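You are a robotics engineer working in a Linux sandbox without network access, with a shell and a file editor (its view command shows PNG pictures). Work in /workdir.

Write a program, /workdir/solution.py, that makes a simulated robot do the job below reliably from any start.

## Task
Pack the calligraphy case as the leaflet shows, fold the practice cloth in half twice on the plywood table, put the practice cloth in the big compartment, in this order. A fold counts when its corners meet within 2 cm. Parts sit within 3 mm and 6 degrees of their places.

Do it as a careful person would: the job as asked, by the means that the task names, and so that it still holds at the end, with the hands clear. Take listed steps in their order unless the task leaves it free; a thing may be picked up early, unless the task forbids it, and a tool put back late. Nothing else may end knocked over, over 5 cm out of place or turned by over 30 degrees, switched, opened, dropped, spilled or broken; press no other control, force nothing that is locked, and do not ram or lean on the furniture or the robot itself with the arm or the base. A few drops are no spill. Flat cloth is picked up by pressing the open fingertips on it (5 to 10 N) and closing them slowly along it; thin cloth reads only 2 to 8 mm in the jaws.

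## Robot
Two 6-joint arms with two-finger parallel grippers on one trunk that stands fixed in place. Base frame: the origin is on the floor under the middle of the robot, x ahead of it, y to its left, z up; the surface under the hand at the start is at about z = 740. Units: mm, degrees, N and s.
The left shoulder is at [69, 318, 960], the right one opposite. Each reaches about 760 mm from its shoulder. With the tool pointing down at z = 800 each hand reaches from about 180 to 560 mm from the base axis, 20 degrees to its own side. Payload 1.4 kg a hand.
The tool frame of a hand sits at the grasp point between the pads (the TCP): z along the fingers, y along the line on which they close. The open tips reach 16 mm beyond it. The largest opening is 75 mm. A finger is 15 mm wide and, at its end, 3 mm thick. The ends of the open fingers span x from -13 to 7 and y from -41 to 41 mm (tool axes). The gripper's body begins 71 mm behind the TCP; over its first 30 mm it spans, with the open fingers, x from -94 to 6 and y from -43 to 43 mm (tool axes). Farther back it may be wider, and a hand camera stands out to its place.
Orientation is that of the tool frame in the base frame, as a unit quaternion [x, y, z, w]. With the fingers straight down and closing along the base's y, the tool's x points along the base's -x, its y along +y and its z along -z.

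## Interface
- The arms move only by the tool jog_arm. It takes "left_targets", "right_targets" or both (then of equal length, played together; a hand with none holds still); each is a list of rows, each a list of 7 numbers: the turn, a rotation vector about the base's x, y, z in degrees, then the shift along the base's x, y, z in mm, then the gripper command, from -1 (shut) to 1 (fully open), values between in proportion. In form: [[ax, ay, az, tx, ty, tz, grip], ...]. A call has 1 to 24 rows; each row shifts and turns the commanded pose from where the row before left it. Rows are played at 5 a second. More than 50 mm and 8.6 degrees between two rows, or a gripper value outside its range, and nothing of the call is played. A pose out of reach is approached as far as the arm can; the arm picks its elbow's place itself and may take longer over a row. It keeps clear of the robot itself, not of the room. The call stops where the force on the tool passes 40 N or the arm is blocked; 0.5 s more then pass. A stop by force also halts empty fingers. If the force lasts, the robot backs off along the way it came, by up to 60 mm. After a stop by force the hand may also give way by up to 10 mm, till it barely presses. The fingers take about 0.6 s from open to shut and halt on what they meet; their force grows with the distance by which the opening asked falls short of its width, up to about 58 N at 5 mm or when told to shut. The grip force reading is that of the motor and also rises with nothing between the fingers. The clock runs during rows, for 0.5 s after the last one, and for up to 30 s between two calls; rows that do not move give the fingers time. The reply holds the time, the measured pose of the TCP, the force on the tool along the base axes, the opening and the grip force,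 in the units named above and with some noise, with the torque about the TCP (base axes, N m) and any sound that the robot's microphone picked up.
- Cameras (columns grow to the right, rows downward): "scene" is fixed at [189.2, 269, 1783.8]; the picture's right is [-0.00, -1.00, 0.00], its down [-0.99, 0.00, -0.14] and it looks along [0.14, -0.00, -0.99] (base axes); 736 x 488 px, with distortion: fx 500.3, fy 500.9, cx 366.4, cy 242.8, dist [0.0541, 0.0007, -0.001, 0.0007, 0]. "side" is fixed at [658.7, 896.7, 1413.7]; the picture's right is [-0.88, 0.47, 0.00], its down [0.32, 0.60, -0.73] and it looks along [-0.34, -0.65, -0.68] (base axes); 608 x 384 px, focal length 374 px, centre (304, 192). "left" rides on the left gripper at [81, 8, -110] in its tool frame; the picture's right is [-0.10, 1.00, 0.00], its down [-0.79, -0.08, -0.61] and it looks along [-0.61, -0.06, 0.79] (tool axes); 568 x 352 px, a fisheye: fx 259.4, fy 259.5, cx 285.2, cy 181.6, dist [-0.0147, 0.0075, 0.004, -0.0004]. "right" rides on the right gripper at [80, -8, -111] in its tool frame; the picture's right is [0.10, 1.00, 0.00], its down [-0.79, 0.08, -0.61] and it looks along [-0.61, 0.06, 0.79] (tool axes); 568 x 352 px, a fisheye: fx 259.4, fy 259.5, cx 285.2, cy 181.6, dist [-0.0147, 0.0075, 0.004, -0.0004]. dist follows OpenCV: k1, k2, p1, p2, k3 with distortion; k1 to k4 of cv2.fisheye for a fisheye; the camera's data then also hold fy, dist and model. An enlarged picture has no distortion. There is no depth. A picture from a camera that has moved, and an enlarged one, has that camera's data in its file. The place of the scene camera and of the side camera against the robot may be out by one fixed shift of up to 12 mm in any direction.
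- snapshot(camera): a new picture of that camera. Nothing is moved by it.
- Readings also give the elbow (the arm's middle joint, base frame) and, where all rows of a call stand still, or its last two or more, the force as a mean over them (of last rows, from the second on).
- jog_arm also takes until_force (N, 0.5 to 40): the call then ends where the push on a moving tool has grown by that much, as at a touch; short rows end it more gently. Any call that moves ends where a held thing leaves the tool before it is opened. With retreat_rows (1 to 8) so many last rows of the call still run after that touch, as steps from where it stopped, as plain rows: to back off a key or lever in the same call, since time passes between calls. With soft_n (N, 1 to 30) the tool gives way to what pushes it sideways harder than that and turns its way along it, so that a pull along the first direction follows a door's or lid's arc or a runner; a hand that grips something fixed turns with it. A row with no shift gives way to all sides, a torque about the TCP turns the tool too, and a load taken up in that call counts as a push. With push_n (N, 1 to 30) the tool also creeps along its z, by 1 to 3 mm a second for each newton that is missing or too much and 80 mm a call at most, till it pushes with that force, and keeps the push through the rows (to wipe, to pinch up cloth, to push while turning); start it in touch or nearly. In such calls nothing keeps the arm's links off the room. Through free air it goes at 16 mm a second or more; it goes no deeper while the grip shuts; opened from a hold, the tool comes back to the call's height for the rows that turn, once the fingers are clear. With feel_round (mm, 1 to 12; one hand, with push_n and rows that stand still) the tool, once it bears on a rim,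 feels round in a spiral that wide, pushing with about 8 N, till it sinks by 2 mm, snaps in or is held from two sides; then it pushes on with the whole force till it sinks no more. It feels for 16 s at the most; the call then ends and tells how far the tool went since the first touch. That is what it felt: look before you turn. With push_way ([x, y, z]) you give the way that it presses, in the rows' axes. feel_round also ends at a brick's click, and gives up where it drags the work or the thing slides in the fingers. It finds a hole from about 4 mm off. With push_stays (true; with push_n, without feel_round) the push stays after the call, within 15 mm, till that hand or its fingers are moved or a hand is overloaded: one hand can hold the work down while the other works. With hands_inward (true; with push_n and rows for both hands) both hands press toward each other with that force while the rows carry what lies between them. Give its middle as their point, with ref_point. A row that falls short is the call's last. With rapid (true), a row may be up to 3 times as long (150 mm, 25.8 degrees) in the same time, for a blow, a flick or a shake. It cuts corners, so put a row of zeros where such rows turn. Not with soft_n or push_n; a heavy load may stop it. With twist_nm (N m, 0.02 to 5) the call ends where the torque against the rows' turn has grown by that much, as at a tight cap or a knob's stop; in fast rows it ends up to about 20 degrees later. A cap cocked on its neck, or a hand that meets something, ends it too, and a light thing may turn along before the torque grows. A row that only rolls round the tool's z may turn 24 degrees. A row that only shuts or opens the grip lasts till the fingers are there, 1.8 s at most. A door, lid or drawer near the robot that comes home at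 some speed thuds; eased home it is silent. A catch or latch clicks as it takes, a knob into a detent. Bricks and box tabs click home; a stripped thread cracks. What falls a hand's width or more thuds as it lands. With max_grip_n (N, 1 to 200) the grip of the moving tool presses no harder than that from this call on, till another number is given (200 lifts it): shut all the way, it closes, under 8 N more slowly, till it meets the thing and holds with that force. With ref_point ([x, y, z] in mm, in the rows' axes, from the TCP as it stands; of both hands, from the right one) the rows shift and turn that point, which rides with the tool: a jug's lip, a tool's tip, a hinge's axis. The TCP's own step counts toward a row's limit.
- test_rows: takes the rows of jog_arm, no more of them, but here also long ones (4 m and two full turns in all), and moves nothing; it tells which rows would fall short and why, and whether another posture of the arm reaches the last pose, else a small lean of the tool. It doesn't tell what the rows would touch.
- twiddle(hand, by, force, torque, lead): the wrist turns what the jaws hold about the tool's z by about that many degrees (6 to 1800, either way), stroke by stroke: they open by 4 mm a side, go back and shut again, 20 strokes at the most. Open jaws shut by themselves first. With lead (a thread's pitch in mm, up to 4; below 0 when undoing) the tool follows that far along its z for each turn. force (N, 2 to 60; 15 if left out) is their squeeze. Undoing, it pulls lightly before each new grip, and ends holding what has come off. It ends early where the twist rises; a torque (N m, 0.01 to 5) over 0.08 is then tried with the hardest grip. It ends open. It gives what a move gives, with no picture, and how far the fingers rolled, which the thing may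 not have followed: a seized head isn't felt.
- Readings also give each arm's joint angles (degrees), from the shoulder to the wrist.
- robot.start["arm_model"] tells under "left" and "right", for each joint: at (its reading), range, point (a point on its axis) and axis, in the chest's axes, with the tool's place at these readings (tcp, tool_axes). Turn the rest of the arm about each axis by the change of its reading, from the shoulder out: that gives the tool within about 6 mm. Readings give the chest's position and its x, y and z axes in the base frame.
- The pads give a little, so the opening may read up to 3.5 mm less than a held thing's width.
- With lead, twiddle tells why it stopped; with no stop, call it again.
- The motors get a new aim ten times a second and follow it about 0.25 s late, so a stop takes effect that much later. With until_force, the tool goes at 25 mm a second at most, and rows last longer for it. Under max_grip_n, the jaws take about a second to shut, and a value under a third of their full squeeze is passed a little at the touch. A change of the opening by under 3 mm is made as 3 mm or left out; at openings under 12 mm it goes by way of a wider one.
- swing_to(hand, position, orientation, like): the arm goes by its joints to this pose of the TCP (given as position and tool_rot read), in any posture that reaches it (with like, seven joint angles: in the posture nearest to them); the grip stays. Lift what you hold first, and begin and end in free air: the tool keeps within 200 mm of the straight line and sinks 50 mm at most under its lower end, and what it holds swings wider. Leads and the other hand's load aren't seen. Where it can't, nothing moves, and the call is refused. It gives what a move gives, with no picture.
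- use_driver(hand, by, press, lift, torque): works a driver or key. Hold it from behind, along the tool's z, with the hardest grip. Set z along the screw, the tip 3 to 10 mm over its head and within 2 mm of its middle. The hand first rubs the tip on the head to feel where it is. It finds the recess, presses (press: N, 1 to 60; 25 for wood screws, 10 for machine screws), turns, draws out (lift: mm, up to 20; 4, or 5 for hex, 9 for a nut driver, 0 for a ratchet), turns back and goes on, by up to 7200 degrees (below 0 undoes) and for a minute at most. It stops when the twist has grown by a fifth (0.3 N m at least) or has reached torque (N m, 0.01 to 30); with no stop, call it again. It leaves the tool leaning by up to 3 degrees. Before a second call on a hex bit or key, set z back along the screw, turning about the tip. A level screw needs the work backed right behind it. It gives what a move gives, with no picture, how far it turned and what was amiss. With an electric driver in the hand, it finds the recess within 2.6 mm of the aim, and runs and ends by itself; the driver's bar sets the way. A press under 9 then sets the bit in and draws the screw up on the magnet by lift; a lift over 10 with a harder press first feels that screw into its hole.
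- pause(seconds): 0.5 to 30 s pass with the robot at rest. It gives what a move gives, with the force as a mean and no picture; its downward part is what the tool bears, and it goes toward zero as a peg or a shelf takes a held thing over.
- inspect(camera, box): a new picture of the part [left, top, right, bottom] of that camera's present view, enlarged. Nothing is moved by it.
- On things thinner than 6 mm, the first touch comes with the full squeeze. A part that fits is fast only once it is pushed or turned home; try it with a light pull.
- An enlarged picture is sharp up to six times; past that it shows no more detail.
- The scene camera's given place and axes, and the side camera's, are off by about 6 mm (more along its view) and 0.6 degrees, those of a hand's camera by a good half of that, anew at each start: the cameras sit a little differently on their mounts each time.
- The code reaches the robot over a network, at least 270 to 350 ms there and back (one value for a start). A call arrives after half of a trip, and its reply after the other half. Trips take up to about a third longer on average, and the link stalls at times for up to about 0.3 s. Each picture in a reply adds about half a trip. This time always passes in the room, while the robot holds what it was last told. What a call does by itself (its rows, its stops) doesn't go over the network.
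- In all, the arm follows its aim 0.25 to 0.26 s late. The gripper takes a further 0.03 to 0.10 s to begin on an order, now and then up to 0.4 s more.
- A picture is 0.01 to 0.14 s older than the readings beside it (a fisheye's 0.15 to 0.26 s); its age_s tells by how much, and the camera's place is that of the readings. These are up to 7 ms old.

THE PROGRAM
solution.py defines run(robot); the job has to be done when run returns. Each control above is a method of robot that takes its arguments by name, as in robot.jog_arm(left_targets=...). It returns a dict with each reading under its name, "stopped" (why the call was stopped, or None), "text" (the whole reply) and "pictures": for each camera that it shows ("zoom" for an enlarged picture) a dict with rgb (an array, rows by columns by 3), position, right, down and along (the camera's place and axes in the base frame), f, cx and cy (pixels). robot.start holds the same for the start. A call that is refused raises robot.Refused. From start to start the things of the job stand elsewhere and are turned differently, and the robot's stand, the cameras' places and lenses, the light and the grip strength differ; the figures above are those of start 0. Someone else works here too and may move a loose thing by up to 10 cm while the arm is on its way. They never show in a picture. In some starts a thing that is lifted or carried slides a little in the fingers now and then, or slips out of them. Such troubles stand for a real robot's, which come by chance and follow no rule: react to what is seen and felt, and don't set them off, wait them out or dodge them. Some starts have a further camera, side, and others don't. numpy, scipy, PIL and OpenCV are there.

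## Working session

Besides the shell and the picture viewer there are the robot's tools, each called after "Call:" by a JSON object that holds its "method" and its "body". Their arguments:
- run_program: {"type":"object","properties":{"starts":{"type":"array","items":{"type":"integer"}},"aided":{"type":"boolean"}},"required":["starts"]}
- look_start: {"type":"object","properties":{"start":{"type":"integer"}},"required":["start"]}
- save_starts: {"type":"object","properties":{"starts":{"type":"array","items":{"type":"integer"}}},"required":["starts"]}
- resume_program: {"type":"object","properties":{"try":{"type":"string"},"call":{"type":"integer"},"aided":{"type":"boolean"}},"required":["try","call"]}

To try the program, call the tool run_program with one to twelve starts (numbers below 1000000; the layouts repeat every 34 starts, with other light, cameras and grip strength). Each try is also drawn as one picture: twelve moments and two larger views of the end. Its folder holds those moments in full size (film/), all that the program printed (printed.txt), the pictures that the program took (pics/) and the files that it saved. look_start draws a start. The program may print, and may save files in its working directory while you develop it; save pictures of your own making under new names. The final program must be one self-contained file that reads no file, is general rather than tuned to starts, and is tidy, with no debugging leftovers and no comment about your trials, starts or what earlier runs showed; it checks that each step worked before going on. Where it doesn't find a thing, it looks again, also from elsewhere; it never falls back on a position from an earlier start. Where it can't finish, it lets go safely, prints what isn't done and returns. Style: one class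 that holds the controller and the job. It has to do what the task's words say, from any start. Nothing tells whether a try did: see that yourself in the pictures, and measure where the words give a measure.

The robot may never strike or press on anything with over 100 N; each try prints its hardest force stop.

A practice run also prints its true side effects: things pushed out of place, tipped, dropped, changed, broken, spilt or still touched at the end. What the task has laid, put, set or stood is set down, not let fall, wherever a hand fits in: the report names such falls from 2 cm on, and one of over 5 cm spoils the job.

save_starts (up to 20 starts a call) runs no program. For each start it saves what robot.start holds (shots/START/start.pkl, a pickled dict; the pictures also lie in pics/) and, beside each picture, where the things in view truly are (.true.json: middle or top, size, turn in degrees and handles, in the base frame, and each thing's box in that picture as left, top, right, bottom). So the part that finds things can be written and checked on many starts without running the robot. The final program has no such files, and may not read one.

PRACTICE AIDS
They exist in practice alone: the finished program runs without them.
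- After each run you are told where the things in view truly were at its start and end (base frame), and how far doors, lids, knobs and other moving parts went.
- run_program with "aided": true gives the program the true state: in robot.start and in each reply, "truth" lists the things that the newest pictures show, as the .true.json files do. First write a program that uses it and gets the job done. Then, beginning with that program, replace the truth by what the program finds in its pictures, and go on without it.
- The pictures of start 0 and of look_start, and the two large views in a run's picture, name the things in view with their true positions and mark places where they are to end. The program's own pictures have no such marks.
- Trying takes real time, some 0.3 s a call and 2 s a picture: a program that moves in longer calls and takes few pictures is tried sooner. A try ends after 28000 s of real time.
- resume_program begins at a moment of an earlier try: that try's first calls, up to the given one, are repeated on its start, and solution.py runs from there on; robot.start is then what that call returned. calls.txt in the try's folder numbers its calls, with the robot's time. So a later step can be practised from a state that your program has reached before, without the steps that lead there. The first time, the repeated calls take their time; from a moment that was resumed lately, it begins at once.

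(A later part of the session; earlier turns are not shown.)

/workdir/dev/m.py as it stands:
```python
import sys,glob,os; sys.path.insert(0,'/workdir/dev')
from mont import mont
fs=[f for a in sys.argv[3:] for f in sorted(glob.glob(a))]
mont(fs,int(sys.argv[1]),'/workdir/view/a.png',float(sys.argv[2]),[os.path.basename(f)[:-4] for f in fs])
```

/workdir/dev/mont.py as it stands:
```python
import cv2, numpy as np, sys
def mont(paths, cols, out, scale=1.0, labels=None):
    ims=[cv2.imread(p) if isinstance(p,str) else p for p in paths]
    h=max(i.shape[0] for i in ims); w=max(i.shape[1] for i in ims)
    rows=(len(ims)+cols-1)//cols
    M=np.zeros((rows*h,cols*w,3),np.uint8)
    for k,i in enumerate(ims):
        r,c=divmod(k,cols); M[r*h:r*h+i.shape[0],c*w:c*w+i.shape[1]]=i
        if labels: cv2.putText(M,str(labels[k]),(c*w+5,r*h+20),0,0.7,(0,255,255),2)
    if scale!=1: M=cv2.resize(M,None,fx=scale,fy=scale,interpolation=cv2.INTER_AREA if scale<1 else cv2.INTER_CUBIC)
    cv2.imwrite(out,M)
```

```bash
cd /workdir; cat dev/trace_.py; cat dev/rig.py; cat dev/s.py; cat dev/t136.py
```

```text
"""dev only: logging of the part handling"""
from rig import *
import rig
def tru(name):
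    t=STATE.truth if isinstance(STATE.truth,list) else STATE.truth.get('things',[]) if STATE.truth else []
    key={'beige brush':'beige writing brush','brown brush':'brown writing brush','paperweight':'brass paperweight','paste pot':'seal paste pot','ink stone':'ink stone','pot cover':'paste pot cover','stone cover':'ink stone cover','seal':'stone seal','ink bottle':'black ink bottle'}.get(name)
    return [(x['centre'],x['yaw'],x['tilt']) for x in t if x['name']==key]
def pose(T): return 'None' if T is None else f'{origin(T).round(1)} yaw {heading(T[:3,0]):.1f} lean {angle_between(T[:3,2],UP):.1f}'
def save(view,bodies,tag,others=(),scale=2):
    os.makedirs('ov',exist_ok=True); cv2.imwrite(f'ov/{STATE.n:04d}_{tag}.jpg',draw(view,[b for b in bodies if b.pose is not None],scale,others),[cv2.IMWRITE_JPEG_QUALITY,88])
def rec(r,part,view,spot,reach,field,others,expected=None):
    log('recognise',part.name,f'merit {r.merit:.2f}',[(round(float(f.edges),2),round(float(f.colour),2)) for f in r.fits[:5]],pose(r.pose),'moved',None if expected is None else (origin(r.pose)-origin(expected)).round(1),'true',tru(part.name))
    if expected is not None: save(view,[part],'rec',others)
after(M,'recognise',rec)
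def planned(r,s,part): 
    if r is None: return log('PLAN none',part.name)
    T=part.pose@r.entry.pose; log('PLAN',part.name,r.hand,'grasp',origin(r.grasp.pose).round(1),'cost',r.grasp.cost,round(r.cost),'' if r.entry is r.grasp else 'ASKEW %s'%untwist(inverse(r.grasp.pose)@r.entry.pose).round(),'tool',origin(T).round(),'tilt',round(angle_between(T[:3,2],-UP)),'q',true_links(r.hand,T,s.arms[r.hand].errors).round())
after(Job,'plan',planned)
after(Job,'destination',lambda r,s,part,plan:log('dest',pose(inverse(s.case.pose)@r[0]),r[1]))
after(Job,'pick',lambda r,s,part,plan:log('PICK',part.name,r,'gap',s.arms[plan.hand].gap))
def pre_hold(s,hand,view,resting=False): return s.arms[hand].hold,time.process_time()
def held(r,p,s,hand,view,resting=False):
    arm=s.arms[hand]; part=arm.held; d=untwist(arm.hold@inverse(p[0])); d[3:]=origin(arm.hold)-origin(p[0])
    txt=''
    if hand=='right' and not resting:
        f=s.misfit(part,part.pose); txt=f'beside {f.beside:.2f} above {f.above:.1f} off {untwist(inverse(f.seat)@part.pose)}'
    log('hold',hand,r,LAST.fit.count,LAST.fit.share,'change',d,txt,'cpu',round(time.process_time()-p[1],2),'true',tru(part.name),'est',pose(part.pose)); save(view,[part,s.case,s.board],'hold',s.bodies(part))
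after(Job,'measure_hold',held,pre_hold)
after(Job,'insert',lambda r,s,hand,part:log('INSERT',part.name,r))
def packed(r,s,part):
    f=s.misfit(part,part.pose); log('PACKED',part.name,f'beside {f.beside:.2f} above {f.above:.2f}')
after(Job,'pack',packed)
after(Job,'set_gap',lambda r,s,hand,gap,*a,**k:log('gap',hand,gap,'->',s.arms[hand].gap))
after(Job,'survey',lambda r,s:log('SURVEY',[(p.name,None if p.pose is None else origin(p.pose).round().tolist()) for p in s.parts if not p.packed]))
def guarded(robot,fn):
    robot=Recorder(robot); job=STATE.job=Job(robot)
    try: fn(job)
    except Exception as e:
        log(traceback.format_exc()); print('FAILED',repr(e)[:200],'at call',STATE.n)
after(Job,'aim',lambda r,s,hand,part,seat:log('aim mm',(r[0]*r[1])[[1,3,4,5]]))
def checkpoint(job,tag):
    d={k:v for k,v in vars(job).items() if k!='robot'}; pickle.dump((d,job.robot.start),open(f'ck_{STATE.n}_{tag}.pkl','wb'))
def restore(job,f):
    d,start=pickle.load(open(f,'rb')); new=make_parts()
    for p,o in zip(new,d['parts']): p.pose,p.packed=o.pose,o.packed
    for k,shape in (('case',CASE),('board',BOARD),('rails',RAILS),('leaflet',LEAFLET),('trunk',TRUNK)): d[k].shape=shape
    d['parts']=new; vars(job).update(d); job.robot.start=start
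after(Job,'plan_rake',lambda r,s,part:log('RAKE',part.name,r[0],origin(r[1][0]).round(),origin(r[1][-1]).round(),'tilt',round(angle_between(r[1][0][:3,2],-UP))))
"""dev only: recording proxy, replay, tracing, drawing"""
import os
os.environ['OMP_NUM_THREADS']=os.environ['OPENBLAS_NUM_THREADS']='1'
import sys,pickle,time,copy,functools,traceback,numpy as np,cv2
sys.path.insert(0,'/workdir/dev')
import main as M
from main import *
np.set_printoptions(precision=2,suppress=True,linewidth=220)
def pack(r):
    r=dict(r); r['pictures']={k:{**p,'rgb':cv2.imencode('.png',p['rgb'],[cv2.IMWRITE_PNG_COMPRESSION,1])[1]} for k,p in (r.get('pictures') or {}).items()}; return r
def unpack(r):
    r=dict(r); r['pictures']={k:{**p,'rgb':cv2.imdecode(p['rgb'],1)} for k,p in (r.get('pictures') or {}).items()}; return r
STATE=Record(f=None,n=0,t=0,truth={},depth=0,job=None)
def log(*a):
    print(f'[{STATE.n:3d} {STATE.t:5.0f}]'+' '*STATE.depth,*a,file=STATE.f or sys.stdout,flush=True)
def seen(r):
    STATE.t=r.get('time_s',STATE.t)
    if r.get('truth'): STATE.truth=r['truth']
class Recorder:
    def __init__(s,robot):
        s.robot=robot; s.start=robot.start; s.Refused=robot.Refused; s.f=open('calls.pkl','wb'); pickle.dump(('start',{},pack(s.start)),s.f); STATE.f=open('log.txt','w'); seen(s.start)
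    def __getattr__(s,name):
        def call(**kw):
            try: r=getattr(s.robot,name)(**kw)
            except s.Refused as e:
                log('REFUSED',name,e); pickle.dump((name,kw,str(e)),s.f); s.f.flush(); raise
            STATE.n+=1; seen(r); pickle.dump((name,kw,pack(r)),s.f); s.f.flush()
            if r.get('stopped') or 'out of reach' in r.get('text',''): log('STOP',name,r['text'][:300].replace('\n',' | '))
            return r
        return call
def calls(d):
    f=open(d+'/calls.pkl','rb'); out=[]
    while True:
        try: out.append(pickle.load(f))
        except (EOFError,pickle.UnpicklingError): return out
class Done(BaseException): pass
class Replay:
    class Refused(Exception): pass
    def __init__(s,d,until=None): s.c=calls(d); s.start=unpack(s.c[0][2]); s.k=0; s.until=until; STATE.n=0; seen(s.start)
    def __getattr__(s,name):
        def call(**kw):
            s.k+=1
            if s.k>=len(s.c) or s.c[s.k][0]!=name or (s.until and STATE.n>=s.until): raise Done(s.k,name)
            r=s.c[s.k][2]
            if isinstance(r,str): raise s.Refused(r)
            STATE.n+=1; seen(r); return unpack(r)
        return call
def after(owner,name,fn,before=None):
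    old=getattr(owner,name); static=isinstance(getattr(owner,'__dict__',{}).get(name),staticmethod)
    @functools.wraps(old)
    def new(*a,**k):
        pre=before(*a,**k) if before else None
        r=old(*a,**k)
        try: fn(r,*a,**k) if not before else fn(r,pre,*a,**k)
        except Exception: log('trace error',traceback.format_exc())
        return r
    setattr(owner,name,staticmethod(new) if static else new)
def draw(view,bodies,scale=1,others=(),colour=(0,255,0)):
    im=cv2.resize(view.picture['rgb'][:,:,::-1],None,fx=scale,fy=scale,interpolation=cv2.INTER_CUBIC)
    for b in bodies:
        for u in outline(view,b,3/scale,[*bodies,*others]).uv: cv2.circle(im,tuple(int(round(x*16)) for x in (u+.5)*scale-.5),8,colour,-1,cv2.LINE_AA,4)
    return im
LAST=Record(fit=None,n=0)
def keep(r,*a,**k): LAST.fit=r; LAST.n+=1
after(M,'align',keep)
def pre(s,hand,view,*a,**k): LAST.n=0; return view.carrier.pose,time.process_time(),np.sqrt(np.diag(s.tool_doubt(hand)[1]))
after(Job,'localise',lambda r,p,s,hand,view,*a,**k:log('localise',hand,r,'tries',LAST.n,LAST.fit.count,LAST.fit.share,'corr',untwist(inverse(p[0])@view.carrier.pose),'sd',p[2],'cpu',round(time.process_time()-p[1],2)),pre)
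after(Job,'find_mount',lambda r,s,hand,*a:log('mount',hand,r,origin(s.arms[hand].mount),untwist(inverse(s.arms[hand].given_mount)@s.arms[hand].mount)))
after(Job,'find_furniture',lambda r,s:log('case',untwist(s.case.pose),'board',untwist(s.board.pose),LAST.fit.share,'cam',untwist(inverse(camera_pose(s.robot.start['pictures']['scene']))@s.overhead.pose)))
def moved(r,s,paths,*a,**k):
    for h,p in paths.items():
        T=np.reshape(p,(-1,4,4))[-1]; N=s.tool(h); arm=s.arms[h]
        log('move',h,'' if r else 'STOPPED','to',origin(T).round(1),'err',(origin(N)-origin(T)).round(1),untwist(N@inverse(T))[:3].round(1),'lead',(backward(h,arm.command)-arm.q).round(1),'gap',arm.gap)
after(Job,'move',moved)
class Hybrid:
    """replays a recorded try up to a call, then goes on live"""
    def __init__(s,robot,d,until):
        s.live=Recorder(robot); s.old=Replay(d); s.start=s.old.start; s.until=until; s.Refused=(robot.Refused,Replay.Refused)
    def __getattr__(s,name): return getattr(s.old if STATE.n<s.until else s.live,name)
"""short story of a run: python dev/s.py RUN_startK from to"""
import sys,re,glob
d=sorted(glob.glob(f'/workdir/runs/{sys.argv[1]}*'))[0]; a,b=(int(sys.argv[2]),int(sys.argv[3])) if len(sys.argv)>2 else (0,9999); pat=sys.argv[4] if len(sys.argv)>4 else 'PLAN|PICK|INSERT|PACKED|RAKE|SURVEY|dest|recognise|STOP|REFUSED|##'
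for l in open(d+'/log.txt'):
    m=re.match(r'\[ *(\d+) +(\d+)\] *(.*)',l)
    if m and a<=int(m[1])<=b and re.search(pat,m[3]):
        l=re.sub(r'np.float64\(([^)]*)\)',r'\1',m[3]); l=re.sub(r'\[ +','[',l); l=re.sub(r' +',' ',l); l=re.sub(r'\.0?(?=[ ,\])])','',l)
        l=re.sub(r'\[\((0\.\d+|1|0), [\d.]+\)(, \([\d., ]+\))*\] ','',l); l=re.sub(r' q \[.*','',l); l=re.sub(r'cpu [\d.]+ ','',l); l=l.replace('recognise','rec').replace(', ',',')
        print(m[1],l[:int(sys.argv[5]) if len(sys.argv)>5 else 170])
import sys; sys.path.insert(0,'/workdir/dev')
from cl import *
import glob,re,ast
rows={}
for run in sys.argv[1:]:
  for d in sorted(glob.glob(f'runs/{run}_start*')):
    ck=sorted(glob.glob(d+'/ck_*.pkl'),key=lambda f:int(f.split('ck_')[1].split('_')[0])); C=pickle.load(open(ck[-1],'rb'))[0]['case'].pose
    T0=calls(d)[0][2].get('truth') or []; c=[x for x in T0 if x['name']=='big compartment']; c=np.array([*(np.array(c[0]['top'][:2])-(0,95)),740])
    L=open(d+'/log.txt').read().split('\n')
    for i,l in enumerate(L):
        if 'INSERT' in l and 'True' in l:
            r=[m for m in L[i:i+12] if 'recognise' in m]
            if not r: continue
            r=r[0].replace('np.float64',''); name=re.search(r'recognise (.*) merit',r)[1]
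            est=np.array([float(v) for v in re.search(r'\] \[ *([-\d. ]+)\] yaw',r)[1].split()]); tr=ast.literal_eval(r.split('true ')[1])
            t=min(tr,key=lambda t:norm(np.array(t[0])-est)); e=apply(inverse(C),est); t=np.array(t[0])-c
            rows.setdefault(name.replace('beige ','').replace('brown ',''),[]).append((e,t,d[-3:]))
for k,v in rows.items():
    D=np.array([e-t for e,t,_ in v]); print(k,len(v),'mean',D.mean(0).round(1),'sd',D.std(0).round(1),'max',np.abs(D).max(0).round(1))
    if k=='brush': print('  x est/true',[(round(float(e[0]),1),int(t[0])) for e,t,_ in v])
print([x for x in calls('runs/059_start290')[0][2]['truth'] if 'leaflet' in x['name']])
```

```bash
cd /workdir; cat src/70_cloth.py; ls runs | tail -15; cat dev/t22.py
```

```text
    # ------------------------------------------------------------------------- planning the cloth

    def keep_out(self):
        return np.maximum(self.obstacles(), widened(height_field([self.trunk]), 12))

    def postures(self, hand, tips, spin, field, earlier, gap):
        """The best tool poses that have the fingertips at a frame, with their costs and angles.

        Where the hand takes hold, open by gap, it has no earlier angles and does not roll. Later it
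        keeps near its first tilt, so as not to twist the cloth.
        """
        tilt, roll = grid(np.arange(-45, 46, 5), np.arange(-60, 61, 5) if earlier else [0])
        T = tips @ turn(Y, roll) @ fingertips(spin, tilt)
        margin = np.minimum(self.reach_margin(hand, T), self.reach_margin(hand, lift(12) @ T))
        cost = (tilt / (20 if earlier else 10)) ** 2 + (roll / 12) ** 2 + np.maximum(0, 9 - margin)
        if earlier:
            cost += ((tilt - earlier[0][0]) / 9) ** 2 + norm((np.c_[tilt, roll] - earlier[-1]) / 20) ** 2
        best = np.flatnonzero(margin > 2.5)
        best = best[cost[best].argsort()[:80]]
        points, keep_off = hand_points(0, 26 if earlier else gap + 8)
        room = (headroom(field, apply(T[best], points)) - 0.55 * keep_off)[:, points[:, 2] < -12].min(1, initial=99)
        cost, best = (cost[best] + np.maximum(0, 6 - room))[room > 0], best[room > 0]
        return Record(poses=T[best], costs=cost, angles=np.c_[tilt, roll][best])

    def solo(self, hand, frames, field, spins=(90, -90), angles=()):
        """The cheapest way for a hand to hold a crease through its frames; without angles, to scoop it first."""
        best = Record(cost=np.inf)
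        for spin in spins:
            plan = Record(cost=0, frames=frames, path=[], angles=list(angles))
            for frame in frames:
                options = self.postures(hand, frame, spin, field, plan.angles, 12)
                plan.cost += options.costs.min(initial=np.inf)
                if plan.cost >= best.cost:
                    break
                plan.angles.append(options.angles[options.costs.argmin()])
                plan.path.append(options.poses[options.costs.argmin()])
            best = min(best, plan, key=lambda plan: plan.cost)
        return best

    def duet(self, frames, field):
        """The cheapest way for both hands to pinch a crease and hold it through its frames."""
        best = Record(cost=np.inf)
        for spins in ((90, 90), (90, -90)):
            plan = Record(cost=0, frames=frames, paths={hand: [] for hand in SIDE}, angles={hand: [] for hand in SIDE})
            for frame in frames:
                left, right = both = [self.postures(hand, frame @ shift((0, SIDE[hand] * SPAN / 2, 0)), spin, field,
                                                    plan.angles[hand], PINCH_GAP) for hand, spin in zip(SIDE, spins)]
                room = clearance(left.poses, right.poses)
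                costs = np.where(room > 8, left.costs[:, None] + right.costs + np.maximum(0, 35 - room) / 2, np.inf)
                plan.cost += costs.min(initial=np.inf)
                if plan.cost >= best.cost:
                    break
                for hand, options, k in zip(SIDE, both, np.unravel_index(costs.argmin(), costs.shape)):
                    plan.angles[hand].append(options.angles[k])
                    plan.paths[hand].append(options.poses[k])
            best = min(best, plan, key=lambda plan: plan.cost)
        return best

    def lies_free(self, spine, field):
        """Whether the once folded cloth would lie on bare table with its spine there."""
        points = apply(spine, np.c_[(*grid(np.linspace(-10, 185, 16), np.linspace(-150, 150, 20)), np.full(320, 3.0))])
        table = np.float32(self.table)
        return (headroom(field, points).min() > 0
                and all(cv2.pointPolygonTest(table, tuple(point[:2]), False) > 0 for point in points))

    def plan_folds(self):
        """Choose the place for the folds, and the hands' ways through both of them."""
        hold, field, case, options = middle_line(self.cloth), self.keep_out(), self.case.pose, []
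        for x, y in zip(*grid(np.arange(250, 440, 20), (345, 365, 375, 385))):
            spine = shift((x, case[Y, 3] + y, TABLE + 1))
            if self.lies_free(spine @ shift((-15, 0, 0)), field):
                frames = np.array([*hoisting(hold, laying(spine)[0]), *laying(spine)])
                flip = self.solo('left', turning_over(spine), field, [90], [(0, 0)])
                hems = apply(laying(spine)[0], [(0, -140, 0), (0, 140, 0)]) + (35, 0, -165)
                cost = (2 * flip.cost + ((x + 70 - case[X, 3]) / 40) ** 2 + (385 - y) / 20 + 30 * (y < 360)
                        + np.maximum(0, -headroom(field, hems)).max() / 2)
                options.append(Record(cost=cost + self.duet(frames[[0, -8, -1]], field).cost,
                                      spine=spine, frames=frames))
        for option in sorted(options, key=lambda option: option.cost):
            plan = self.duet(option.frames, field)
            if np.isfinite(plan.cost + option.cost):
                plan.flip = self.solo('left', turning_over(option.spine), field, [90], plan.angles['left']).path
                return plan
        raise RuntimeError('the arms cannot both reach the cloth')

    def plan_tow(self, crease, deeper=0):
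        """The right hand's way with the folded cloth. It takes that as flatly as the case allows."""
        field = self.keep_out()
        for roll in (60, 56, 52, 46):
            plan = self.solo('right', towing(crease, self.case.pose, SCOOP_DEPTH + deeper, roll), field)
            plan.cost += 60 - roll
            if np.isfinite(plan.cost):
                break
        return plan

    # --------------------------------------------------------------------------- handling the cloth

    def find_cloth(self, stowed=False):
        """Measure the cloth from above, with the arms out of the way; failing that, from the left hand."""
        trace = partial(cloth_outline, table=self.table, grain=21 if stowed else 7,
                        blanked=[self.leaflet, *self.bodies(self.case if stowed else None)])
        for hand in SIDE:
            self.park(hand, 50)
        points = trace(self.scene_view())
        if points is not None:
            close = trace(self.scene_view(origin(cloth_shape(points).frame), 700))
            points = points if close is None else close
        for y in (95, 360) if stowed else (360, 200):
            if points is None:
                self.travel('left', self.gaze('left', apply(self.case.pose, (-60, y, 0)), 230, tilt=-5), 75)
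                points = trace(self.look('left'))
        if points is None:
            raise RuntimeError('the cloth was not found')
        self.cloth = cloth_shape(points)

    def apart(self, poses, height):
        """The hands' poses that much higher, and as much farther from each other."""
        away = unit((origin(poses['left'] - poses['right'])) * (1, 1, 0))
        return {hand: self.raised(hand, shift(SIDE[hand] * height / 2 * away) @ T, height)
                for hand, T in poses.items()}

    def rise(self, height, pace=6):
        self.move({hand: lift(height) @ self.tool(hand) for hand in SIDE}, pace)

    def pressing(self, hand, count):
        """Commands, one a row, that bring a hand at rest to press down with its fingertips."""
        arm = self.arms[hand]
        lever, lead = levers(hand, arm.q, 16 * UP), backward(hand, arm.command) - arm.q
        wanted = (np.where(lever > 0, *LEADS) * np.minimum(np.abs(lever) / 60, 1)
                  - np.degrees(PRESS * lever / 1000 / STIFFNESS))
        rows = np.arange(count)
        leads = lead + np.outer(np.minimum((rows + 1) / 3, 1), wanted - lead)
        return lift(0.3 * (rows % 2)) @ forward(hand, arm.q + leads)

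    def rub(self, gap):
        """Bring the fingers of both hands slowly to a gap while their tips press down."""
        gaps = {hand: arm.gap for hand, arm in self.arms.items()}
        done = np.r_[0, 0, 0, np.linspace(0, 1, 2 + int(max(abs(now - gap) for now in gaps.values()) / 6))]
        self.send({hand: self.pressing(hand, len(done)) for hand in SIDE},
                  {hand: np.clip((now + (gap - now) * done) / 37.5 - 1, -1, 1) for hand, now in gaps.items()})

    def set_gaps(self, gap, rows):
        """Open or shut both hands over so many rows, with the arms at rest."""
        for _ in range(3):
            if self.send({hand: np.repeat(arm.command[None], rows + 1, 0) for hand, arm in self.arms.items()},
                         {hand: np.interp(np.arange(rows + 1), (-1, rows - 1), (arm.grip, gap / 37.5 - 1))
                          for hand, arm in self.arms.items()}):
                return

    def print_under(self, hand, crease, lines, gathers=(0,)):
        """How the cloth's middle lies to a hand's fingertips, with the step that would lead there."""
        view, tool = self.hand_view(hand), self.tool(hand)
        tip = apply(tool, 16 * UP) - 5.6 * abs(tool[2, 0]) * UP
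        frame = shift(tip - origin(crease)) @ crease @ turn(Z, 90 + 90 * SIDE[hand])
        found = print_offset(view, frame, lines, gathers)
        edge = edge_distance(view, frame)
        found.miss = np.array([found.offset, 0 if edge is None else MARGIN - edge])
        found.step = shift(frame[:3, :2] @ found.miss)
        return found

    def straddle(self, crease, poses):
        """Press both hands' open fingertips down about the cloth's middle line, and give their poses."""
        for attempt in range(4):
            self.move({hand: [lift(14) @ T, lift(8) @ T] for hand, T in poses.items()}, 6)
            self.move(poses, 4)
            self.send({hand: self.pressing(hand, 4) for hand in SIDE})
            found = {hand: self.print_under(hand, crease, (0, 79)) for hand in SIDE}
            better = {hand: found[hand].step @ T for hand, T in poses.items()}
            if (max(np.abs(middle.miss).max() for middle in found.values()) <= 2.5 or attempt == 3
                    or any(self.reach_margin(hand, lift([0, 25]) @ T).min() < -1 for hand, T in better.items())):
                return poses
            self.rise(10)
            poses = better

    def hover(self, poses, gap):
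        """Bring open hands to their poses over the cloth. False if that has been moved meanwhile."""
        there = True
        for hand, T in poses.items():
            self.travel(hand, T, gap)
            there &= still_there(self.look(hand), self.cloth)
        return there

    def descend(self, poses):
        self.move({hand: [self.raised(hand, T, 40), lift(20) @ T] for hand, T in poses.items()}, 10, learn=True)

    def holding(self, *hands):
        """Whether there is cloth between the shut fingers of these hands."""
        return all(self.arms[hand].gap > 1 for hand in hands)

    def pinch(self, crease, poses, most):
        """Pinch up a pleat along the cloth's middle with both hands, and lift it a little.

        False, with the hands off it, if the pleat is uneven or gathers more than the most. The
        fingers stop pressing before they shut, or it would snap through and draw in cloth.
        """
        self.descend(poses)
        poses = self.straddle(crease, poses)
        self.rub(21)
        self.rise(1.5, 4)
        self.set_gaps(0, 1)
        pleats = [self.print_under(hand, crease, (79, 158), np.arange(10, 50)) for hand in SIDE]
        if all(abs(pleat.offset) < 5 and 18 < pleat.gather <= most for pleat in pleats):
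            self.move({hand: [lift(2) @ self.tool(hand), lift(25) @ poses[hand]] for hand in SIDE}, 8)
            if self.holding(*SIDE):
                return True
            self.move({hand: lift(3) @ poses[hand] for hand in SIDE}, 8)
        self.set_gaps(PINCH_GAP, 3)
        self.rise(30, 10)
        return False

    def smooth(self):
        """Press both hands on one half of the cloth and draw it away from the middle till all is flat."""
        field, crease = self.keep_out(), middle_line(self.cloth)
        beyond = apply(crease, [(225, y, 2) for y in (-130, 0, 130)])
        outward = headroom(field, beyond).min() > 0 and crease[X, 3] < self.case.pose[X, 3]
        for side in (1, -1) if outward else (-1, 1):
            plan = self.duet(crease @ shift(np.outer((55, 85, 115), (side, 0, 0))), field)
            if np.isfinite(plan.cost):
                poses = {hand: path[0] for hand, path in plan.paths.items()}
                self.hover(self.apart(poses, 80), PINCH_GAP)
                self.descend(poses)
                self.move(poses, 4, press=5)
                self.move({hand: path[1:] for hand, path in plan.paths.items()}, 10, press=5)
                self.rise(30, 10)
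                return

    def let_go(self, hand):
        """Open the fingers and draw them back from the cloth."""
        self.move({hand: lift(5) @ self.tool(hand)}, 6)
        self.set_gap(hand, 20, 3)
        back = lift(6) @ self.tool(hand) @ lift(-28)
        self.move({hand: [back, self.raised(hand, back, 70)]}, 12)

    def take_up(self):
        """Get the open cloth by its middle with both hands, and give the plan for its folds."""
        for attempt in range(8):
            self.find_cloth()
            if attempt and self.cloth.size[X] < CLOTH[X] - 5:
                self.smooth()
                self.find_cloth()
            plan = self.plan_folds()
            poses = {hand: path[0] for hand, path in plan.paths.items()}
            if self.hover(self.apart(poses, 80), PINCH_GAP) or attempt > 1:
                if self.pinch(plan.frames[0], poses, 24 if attempt < 5 else 30):
                    return plan
        raise RuntimeError('the cloth could not be pinched up evenly')

    def fold(self):
        """Hang the cloth from its middle and drag it down flat; then turn its left half over."""
        plan = self.take_up()
        self.move({hand: path[2:-7] for hand, path in plan.paths.items()}, 18)
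        self.note(self.robot.pause(seconds=1.5))
        self.move({hand: path[-7:] for hand, path in plan.paths.items()}, 8)
        if not self.holding(*SIDE):
            raise RuntimeError('the cloth slipped from the fingers')
        self.let_go('right')
        self.park('right', 30)
        self.move({'left': plan.flip[:-2]}, 12)
        self.move({'left': plan.flip[-2:]}, 5)
        self.let_go('left')
        self.find_cloth()
        self.check_quarter('on the table')

    def check_quarter(self, where):
        if (np.sort(self.cloth.size)[::-1] > CLOTH / 2 + 22).any():
            print(f'The corners of the cloth do not meet {where}.')

    def turn_round(self, angle, goal):
        """Press the left fingertips on the folded cloth, turn it by an angle and slide it to a place.

        False, with the cloth untouched, if that has been moved.
        """
        steps, middle = np.linspace(0, 1, 13), origin(self.cloth.frame)
        places = shift(middle + np.outer(np.minimum(2 * steps, 1), goal - middle) + 3 * UP)
        paths = [places @ turn(Z, spin + angle * steps) @ fingertips(0, 0)
                 for spin in (-90, -75, -105, -120, -60, -135)]
        path = max(paths, key=lambda path: min(self.reach_margin('left', path).min(), 8))
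        if not self.hover({'left': self.raised('left', path[0], 60)}, 75):
            return False
        self.move({'left': lift([25, 8]) @ path[0]}, 10)
        self.move({'left': path[0]}, 3, press=5)
        self.move({'left': path[1:]}, 24, press=5)
        self.move({'left': lift([10, 50]) @ self.tool('left')}, 10)
        return True

    def present(self):
        """Turn the folded cloth's thick crease toward the case, where the right hand reaches it."""
        place = np.array([self.cloth.frame[X, 3], self.case.pose[Y, 3] + 408, TABLE + 1])
        goal = place + min(((x, y, 0) for x, y in zip(*grid((0, -25, -50, -75, 25), (0, -20)))), key=lambda step: (
            self.plan_tow(shift(place + step + (10, -68, 0)) @ turn(Z, 90)).cost + norm(step) / 4))
        half_turn = 180
        for _ in range(4):
            if self.turn_round(half_turn - skew(self.cloth), goal):
                half_turn = 0
            self.find_cloth()
            if not half_turn and abs(skew(self.cloth)) < 15 and norm(origin(self.cloth.frame) - goal) < 35:
                return
        raise RuntimeError('the folded cloth could not be turned toward the case')

    def scoop(self, plan):
        """Take a crease by its faces, one finger under it and one over it. False if that fails.

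        The hand goes on while it shuts, so that the upper finger comes straight down and does not
        drag the top layer along.
        """
        way, gaps = unit(plan.frames[0][:3, X] * (1, 1, 0)), np.linspace(SCOOP_GAP, 0, 10)
        slant, heights = abs(plan.path[0][:3, Y] @ way), np.interp(gaps, (0, 14, SCOOP_GAP), (5, 1, 0))
        T, *shutting = (skimming(shift(-gap / 2 * slant * way) @ plan.path[0], gap, height)
                        for gap, height in zip(gaps, heights))
        over, high, low, near, close = (shift(up * UP - back * way) @ T
                                        for back, up in ((24, 0), (20, 25), (16, 12), (12, 5), (6, 1)))
        if not self.hover({'right': self.raised('right', over, 70)}, SCOOP_GAP):
            return False
        self.move({'right': [high, low, near]}, 10, learn=True)
        self.move({'right': [close, T]}, 5)
        self.move({'right': shutting}, grips={'right': gaps / 37.5 - 1})
        self.set_gap('right', 0)
        if self.holding('right'):
            self.move({'right': [lift(2) @ self.tool('right'), plan.path[1]]}, 8)
            if self.holding('right'):
                return True
            self.move({'right': lift(2) @ T}, 8)
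        self.set_gap('right', SCOOP_GAP, 3)
        self.move({'right': [near, self.raised('right', near, 70)]}, 10)
        return False

    def stow(self):
        """Draw the folded cloth into the big compartment by its thick crease."""
        self.present()
        for deeper in (0, 3, 6, 9, 9):
            crease = crease_between(*near_side(self.cloth, self.cloth.frame @ turn(Z, 90), (-40, 40)))
            plan = self.plan_tow(crease, deeper)
            if not np.isfinite(plan.cost):
                raise RuntimeError('the right hand cannot reach the folded cloth')
            if self.scoop(plan):
                break
            self.find_cloth()
        else:
            raise RuntimeError('the folded cloth could not be taken')
        self.move({'right': plan.path[2:]}, 8)
        self.let_go('right')
        self.find_cloth(stowed=True)
        if (np.abs(apply(inverse(self.case.pose), self.cloth.points) - COMPARTMENT)[:, :2] > (126, 94)).any():
            raise RuntimeError('the cloth lies over the wall of the compartment')
        self.check_quarter('in the compartment')
058_start77
058_start81
058_start85
059_start272
059_start273
059_start279
059_start280
059_start287
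059_start288
059_start290
059_start293
059_start298
059_start303
059_start304
059_start305
from world import *
import re
class Fake:
    start=start(0)
def describe(j,p,plan):
    T=p.pose@plan.entry.pose; arm=j.arms[plan.hand]; arm.hold=inverse(plan.grasp.pose); place,final=j.destination(p,plan); U=place@plan.grasp.pose
    return place,final,('' if plan.entry is plan.grasp else f'ASKEW({p.name} {untwist(inverse(plan.grasp.pose)@plan.entry.pose).round().astype(int).tolist()} span {plan.entry.span:.0f})')+f"{plan.hand[0]}{angle_between(T[:3,2],-UP):.0f}>{angle_between(U[:3,2],-UP):.0f}"+('' if final else 'B' if place[1,3]>j.board.pose[1,3]-130 else 'C')
for k in map(int,sys.argv[1:]):
    j=Job(Fake); j.allowed=lambda h,*T:True; W=world(truth(k)); j.case.pose,j.board.pose,j.rails.pose=W.case.pose,W.board.pose,W.board.pose
    pic=start(k)['pictures']['scene']; v=make_view(pic,Record(pose=camera_pose(pic)),white=white_point(pic['rgb'])); j.leaflet.pose=find_leaflet(v,j.case)
    for p,w in zip(j.parts,W.parts): p.pose=w.pose
    out=[]; t0=time.process_time()
    for p in j.parts:
        st=[]
        for _ in range(5):
            plan=j.plan(p)
            if plan is None:
                final=False
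                try: h,w=j.plan_rake(p)
                except RuntimeError: st.append('NONE '+p.name); break
                st.append(f'RAKE({p.name} {h} {origin(w[-1]-w[0]).round()} tilt {angle_between(w[0][:3,2],-UP):.0f})'); p.pose=settled(p,shift(origin(w[-1]-w[0]))@squared(p.pose,UP),j.obstacles(p)); continue
            place,final,txt=describe(j,p,plan); st.append(txt+f'[{plan.cost:.0f}]'); p.pose=place
            if final: break
        p.pose=j.seats(p)[0] if not final else lift(-p.drop)@p.pose; p.packed=True; out.append(' '.join(st))
    print(k,' | '.join(o for o in out if 'NONE' in o or 'RAKE' in o or 'ASKEW' in o or o.count('>')!=2 or max(map(int,re.findall(r'(?<![\[\d])\d+',o)))>30),flush=True)
```

```bash
cd /workdir; python dev/s.py 059_start304 0 999 'INSERT|PACKED|PICK' 60 | tr '\n' ';'; echo; for k in 288 293 305; do echo == $k; python dev/s.py 059_start$k 0 999 'INSERT|recognise|PLAN none' 200 | tail -4; done
```

```text
70 PICK beige brush True gap 10.5;93 PICK beige brush True gap 10.7;101 INSERT beige brush True;104 PACKED beige brush beside 1.19 above 0.27;114 PICK brown brush True gap 10.5;137 PICK brown brush True gap 10.7;147 INSERT brown brush True;150 PACKED brown brush beside 0.97 above 1.59;161 PICK paperweight True gap 15.5;183 PICK paperweight True gap 15.5;205 INSERT paperweight True;208 PACKED paperweight beside 0.78 above 1.36;218 PICK paperweight False gap 39.9;227 PICK paperweight True gap 15.3;253 PICK paperweight True gap 15.5;302 INSERT paperweight False;327 PICK paperweight False gap 39.7;336 PICK paperweight True gap 15.5;354 INSERT paperweight True;358 PACKED paperweight beside 1.48 above 0.70;371 PICK paste pot True gap 44.5;392 PICK paste pot True gap 44.3;429 INSERT paste pot True;433 PACKED paste pot beside 1.06 above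 0.10;443 PICK ink stone True gap 51.9;465 PICK ink stone True gap 51.7;481 INSERT ink stone True;484 PACKED ink stone beside 1.49 above 0.38;496 PICK pot cover True gap 12.2;520 PICK pot cover True gap 12.2;561 INSERT pot cover True;564 PACKED pot cover beside 1.28 above 0.19;575 PICK stone cover True gap 50.8;595 PICK stone cover True gap 50.8;625 INSERT stone cover True;628 PACKED stone cover beside 0.88 above 0.49;639 PICK seal True gap 19.3;662 PICK seal True gap 19.3;677 PICK seal False gap 44.1;685 PICK seal True gap 19.3;703 PICK seal False gap 43.9;713 PICK seal True gap 19.3;734 PICK seal True gap 19.1;749 INSERT seal True;752 PACKED seal beside 0.36 above 0.20;763 PICK ink bottle True gap 30.4;788 PICK ink bottle True gap 30.4;808 INSERT ink bottle True;811 PACKED ink bottle beside 1.00 above 0.05;
== 288
73 rec beige brush merit 0.96 [495.3 -53.2 750.5] yaw 0.2 lean 0.2 moved [-0 0 0.4] true [([501,-53,750],-90,90)]
98 INSERT beige brush True
101 rec beige brush merit 1.01 [495.7 -199.5 764.4] yaw 0 lean 0.8 moved [0.3 -0.8 1.4] true [([502,-200,763],-90,90)]
101 PLAN none beige brush
== 293
164 rec brown brush merit 1.01 [402.9 -103.2 750.1] yaw 0.5 lean 0.1 moved [0.9 -0.1 -0.1] true [([402,-104,750],-90,90)]
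182 INSERT brown brush True
185 rec brown brush merit 0.91 [405.1 -277.4 763 ] yaw 0.1 lean 0 moved [3.4 0.9 0 ] true [([403,-279,763],-89,90)]
185 PLAN none brown brush
== 305
73 rec beige brush merit 0.90 [411.7 -38.8 750.1] yaw 0.8 lean 0 moved [2.9 2.5 -0.1] true [([404,-57,750],-90,90)]
88 INSERT beige brush True
91 rec beige brush merit 1.02 [402 -183.8 763 ] yaw 0.4 lean 0 moved [-5 -0.9 0 ] true [([394,-200,765],-90,92)]
91 PLAN none beige brush
```

```bash
cd /workdir; python dev/s.py 059_start304 183 358 'hold|recognise|INSERT|dest' 330 | sed -e 's/change \[[^]]*\]//' -e 's/\[\[.*//' | cut -c1-250 | awk 'NR<=9 || NR>=28' | head -60; ls runs/059_start304/ov | sed -n 20,70p | tr '\n' ' '
```

```text
183 hold right True [70] [0.77]  true [([389,-103,753],-61,0),([519,565,749],103,0)] est [398.9 -97.7 754 ] yaw 28.3 lean 1.9
185 dest [-56 -73 24.5] yaw 0 lean 0 True
187 hold right True [68] [0.88]  beside 0.88 above 27.1 off [-0.63 -1.61 0.01 0.6 0.07 25.75] true [([391,-313,793],-89,2),([519,565,749],103,0)] est [403.8 -307.8 790.2] yaw 0.1 lean 1.7
189 hold right True [69] [1]  beside 5.11 above 16.4 off [-0.11 -1.87 0.05 4.79 -0.06 14.93] true [([395,-313,782],-89,2),([519,565,749],103,0)] est [408 -307.9 779.4] yaw 0.2 lean 1.9
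191 hold right True [69] [0.96]  beside 2.20 above 2.7 off [0.08 -0.62 0.16 2.07 0.14 2.16] true [([392,-313,769],-89,0),([519,565,749],103,0)] est [405.3 -307.7 766.7] yaw 0.3 lean 0.6
193 hold right True [69] [0.93]  beside 2.85 above 13.8 off [-0.2 -0.9 -0.22 2.43 1.01 13.02] true [([393,-312,780],-90,1),([519,565,749],103,0)] est [405.6 -306.9 777.5] yaw -0.1 lean 0.9
195 hold right True [68] [0.93]  beside 3.56 above 13.6 off [-0.34 -1.12 -0.24 3.34 0.1 12.72] true [([393,-313,780],-90,1),([519,565,749],103,0)] est [406.5 -307.8 777.2] yaw -0.1 lean 1.2
197 hold right True [68] [0.94]  beside 1.26 above 3.2 off [-0.03 0.1 0.19 -0.88 0.7 3.13] true [([389,-312,771],-89,1),([519,565,749],103,0)] est [402.3 -307.2 767.6] yaw 0.3 lean 0.1
199 hold right True [68] [0.97]  beside 5.16 above 15.1 off [0.18 -1.08 0.08 4.97 0.16 14.25] true [([395,-313,782],-89,1),([519,565,749],103,0)] est [408.2 -307.7 778.8] yaw 0.2 lean 1.1
264 hold right True [72] [0.99]  beside 4.47 above 16.4 off [-0.33 0.89 -0.29 -4.28 0.17 15.61] true [([391,-313,764],-90,0),([509,-313,779],-91,3)] est [519.5 -307.8 780.1] yaw 179.8 lean 0.9
266 hold right True [72] [0.99]  beside 4.82 above 16.6 off [-0.42 0.88 -0.38 -4.59 0.43 15.87] true [([391,-313,764],-90,0),([510,-313,779],-91,3)] est [519.8 -308.1 780.4] yaw 179.7 lean 1.0
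268 hold right True [73] [0.97]  beside 4.71 above 16.5 off [-0.66 0.68 -0.49 -4.51 0.08 15.9 ] true [([391,-313,764],-90,0),([510,-312,779],-91,3)] est [519.7 -307.7 780.4] yaw 179.6 lean 0.9
270 hold right True [73] [0.99]  beside 4.47 above 16.4 off [-0.55 0.59 -0.46 -4.28 -0.06 15.89] true [([391,-313,764],-90,0),([509,-312,779],-91,3)] est [519.5 -307.6 780.4] yaw 179.6 lean 0.8
272 hold right True [72] [0.85]  beside 3.09 above 6.4 off [0.18 1.47 0.28 -2.26 1.51 5.18] true [([391,-313,764],-90,0),([507,-314,768],-90,4)] est [517.4 -309.2 769.7] yaw -179.6 lean 1.5
274 hold right True [72] [1]  beside 3.45 above 14.6 off [0.06 1.47 0.03 -3.18 0.35 13.43] true [([391,-313,764],-90,0),([509,-313,776],-91,4)] est [518.4 -308 777.9] yaw -179.9 lean 1.5
276 hold right True [72] [0.97]  beside 0.58 above 5.5 off [-0.03 0.74 0.24 0.27 0.37 4.94] true [([391,-313,764],-90,0),([505,-313,768],-91,2)] est [514.9 -308 769.4] yaw -179.6 lean 0.7
278 hold right True [71] [0.99]  beside 0.38 above 13.9 off [-0.06 -0.67 0.08 -0.08 0.33 13.35] true [([391,-313,764],-90,0),([505,-313,776],-91,2)] est [515.3 -308 777.9] yaw -179.8 lean 0.7
280 hold right True [71] [1]  beside 1.68 above 13.4 off [-0.21 -0.35 0.12 -1.63 0.47 13.14] true [([391,-313,764],-90,0),([507,-313,776],-91,2)] est [516.8 -308.1 777.6] yaw -179.8 lean 0.4
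282 hold right True [72] [0.99]  beside 2.71 above 13.8 off [-0.23 -0.29 0.07 -2.7 0.49 13.54] true [([391,-313,764],-90,0),([508,-313,776],-91,2)] est [517.9 -308.1 778 ] yaw -179.8 lean 0.4
284 hold right True [71] [0.94]  beside 3.42 above 6.5 off [0.29 0.8 0.03 -3.22 0.6 5.81] true [([391,-313,764],-90,0),([509,-313,769],-91,3)] est [518.4 -308.3 770.3] yaw -179.9 lean 0.8
286 hold right True [73] [0.98]  beside 4.33 above 11.7 off [0.14 1.56 -0.02 -4.05 0.38 10.42] true [([391,-313,764],-90,0),([510,-313,773],-91,4)] est [519.2 -308 774.9] yaw -179.9 lean 1.6
288 hold right True [73] [0.97]  beside 1.72 above 11.6 off [-0.03 0.97 0.08 -1.48 0.41 10.81] true [([391,-313,764],-90,0),([507,-313,773],-91,3)] est [516.7 -308.1 775.3] yaw -179.8 lean 1.0
290 hold right True [73] [0.97]  beside 0.94 above 6.9 off [0.32 0.9 0.06 -0.56 0.51 6.13] true [([391,-313,764],-90,0),([506,-313,769],-91,3)] est [515.7 -308.2 770.6] yaw -179.8 lean 1.0
292 hold right True [74] [0.81]  beside 6.38 above 13.9 off [0.05 1.42 -0.31 -5.72 2.02 12.8 ] true [([391,-313,764],-90,0),([512,-315,775],-91,4)] est [520.9 -309.7 777.3] yaw 179.8 lean 1.4
294 hold right True [72] [0.99]  beside 1.79 above 13.6 off [-0.79 0.37 -0.18 -1.69 0.21 13.16] true [([391,-313,764],-90,0),([508,-312,775],-91,3)] est [516.9 -307.9 777.7] yaw 179.9 lean 0.9
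296 hold right True [73] [0.99]  beside 5.46 above 13.8 off [-0.81 1.15 -0.08 -5.25 0.43 12.79] true [([391,-313,764],-90,0),([511,-313,775],-91,4)] est [520.4 -308.1 777.3] yaw -180 lean 1.4
298 hold right True [73] [0.96]  beside 1.90 above 13.6 off [-0.78 0.31 0.14 -1.83 0.17 13.28] true [([391,-313,764],-90,0),([508,-312,775],-91,3)] est [517 -307.8 777.8] yaw -179.8 lean 0.8
300 hold right True [73] [0.96]  beside 3.10 above 13.8 off [-0.73 0.53 0.17 -2.98 0.28 13.25] true [([391,-313,764],-90,0),([509,-313,775],-91,3)] est [518.2 -307.9 777.8] yaw -179.7 lean 0.9
302 hold right True [73] [0.96]  beside 2.97 above 7 off [0.12 0.57 -0.38 -2.49 1.05 6.56] true [([391,-313,764],-90,0),([509,-314,769],-91,3)] est [517.7 -308.7 771.1] yaw 179.7 lean 0.6
302 INSERT paperweight False
304 dest [65 95 13] yaw 120 lean 0 False
307 hold right True [69] [0.7]  beside 213.48 above 14.5 off [0.31 0.58 -59.61 -9.71 -169.31 14 ] true [([391,-313,764],-90,0),([515,-145,776],-151,3)] est [524.6 -138.3 778.5] yaw 120.5 lean 0.6
315 rec paperweight merit 1.07 [527.3 -139.5 753.1] yaw 119.6 lean 0.1 moved [1.4 -1.2 -3.4] true [([391,-313,764],-90,0),([517,-145,753],-151,0)]
320 rec paperweight merit 1.41 [528.1 -139 753.1] yaw 119.4 lean 0.1 moved [0.8 0.5 -0 ] true [([391,-313,764],-90,0),([517,-145,753],-151,0)]
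327 rec paperweight merit 1.22 [527.6 -139.6 753.8] yaw 119.1 lean 1 moved [-0.6 -0.6 0.8] true [([391,-313,764],-90,0),([517,-145,753],-151,0)]
331 rec paperweight merit 1.43 [527.5 -139.6 753.1] yaw 119.3 lean 0.1 moved [-0 0 -0.8] true [([391,-313,764],-90,0),([517,-145,753],-151,0)]
336 hold right True [73] [0.69]  true [([391,-313,764],-90,0),([515,-145,753],-151,0)] est [526.5 -139.6 753.1] yaw 118.8 lean 0.9
338 dest [56 -73 24.5] yaw 180 lean 0 True
340 hold right True [66] [1]  beside 5.09 above 26.3 off [0.48 4.15 0.13 -3.48 2.58 22.91] true [([391,-313,764],-90,0),([504,-316,793],-89,1)] est [518.7 -310.2 787.4] yaw -179.7 lean 4.2
342 hold right True [66] [1]  beside 1.81 above 15.8 off [0.25 0.63 0.05 -1.21 1.15 15.28] true [([391,-313,764],-90,0),([502,-315,786],-89,2)] est [516.4 -308.8 779.8] yaw -179.8 lean 0.7
344 hold right True [65] [0.98]  beside 3.33 above 15.6 off [-0.3 1.02 0.02 -3.16 -0.04 14.8 ] true [([391,-313,764],-90,0),([504,-313,785],-89,2)] est [518.3 -307.6 779.3] yaw -179.9 lean 1.1
346 hold right True [65] [0.92]  beside 2.89 above 2 off [0.32 1.2 0.17 -2.36 1.12 1.02] true [([391,-313,764],-90,0),([503,-315,772],-89,2)] est [517.5 -308.8 765.5] yaw -179.7 lean 1.2
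348 hold right True [64] [1]  beside 1.96 above 14.8 off [-0.17 0.9 0.44 -1.67 -0.21 14.08] true [([391,-313,764],-90,0),([502,-313,785],-89,3)] est [516.9 -307.4 778.6] yaw -179.5 lean 0.9
350 hold right True [63] [1]  beside 2.62 above 14.1 off [0.04 0.61 0.13 -2.47 0.31 13.58] true [([391,-313,764],-90,0),([503,-314,784],-90,3)] est [517.7 -308 778.1] yaw -179.8 lean 0.6
352 hold right True [62] [1]  beside 2.95 above 14.1 off [-0.05 0.79 0.21 -2.74 0.39 13.45] true [([391,-313,764],-90,0),([504,-314,784],-90,3)] est [517.9 -308 778 ] yaw -179.7 lean 0.8
354 hold right True [63] [0.98]  beside 1.25 above -1.6 off [0.22 0.1 -0.08 1.24 0.11 -1.75] true [([391,-313,764],-90,0),([500,-314,769],-90,4)] est [513.9 -307.8 762.7] yaw -180 lean 0.2
354 INSERT paperweight True
358 rec paperweight merit 1.28 [514 -307.9 764.8] yaw -179.1 lean 0.4 moved [-1.2 -0.3 0.3] true [([391,-313,764],-90,0),([500,-313,768],-89,5)]
0147_hold.jpg 0150_rec.jpg 0155_rec.jpg 0161_hold.jpg 0167_hold.jpg 0173_rec.jpg 0178_rec.jpg 0183_hold.jpg 0187_hold.jpg 0189_hold.jpg 0191_hold.jpg 0193_hold.jpg 0195_hold.jpg 0197_hold.jpg 0199_hold.jpg 0201_hold.jpg 0203_hold.jpg 0205_hold.jpg 0208_rec.jpg 0212_rec.jpg 0218_rec.jpg 0221_rec.jpg 0227_hold.jpg 0233_hold.jpg 0242_rec.jpg 0247_rec.jpg 0253_hold.jpg 0258_hold.jpg 0260_hold.jpg 0262_hold.jpg 0264_hold.jpg 0266_hold.jpg 0268_hold.jpg 0270_hold.jpg 0272_hold.jpg 0274_hold.jpg 0276_hold.jpg 0278_hold.jpg 0280_hold.jpg 0282_hold.jpg 0284_hold.jpg 0286_hold.jpg 0288_hold.jpg 0290_hold.jpg 0292_hold.jpg 0294_hold.jpg 0296_hold.jpg 0298_hold.jpg 0300_hold.jpg 0302_hold.jpg 0307_hold.jpg 
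```

```bash
cd /workdir; python dev/m.py 2 0.7 'runs/059_start304/ov/0336_hold.jpg' 'runs/059_start304/ov/0340_hold.jpg' 'runs/059_start304/ov/0354_hold.jpg' 'runs/059_start304/ov/0358_rec.jpg'
```

```text
(no output)
```

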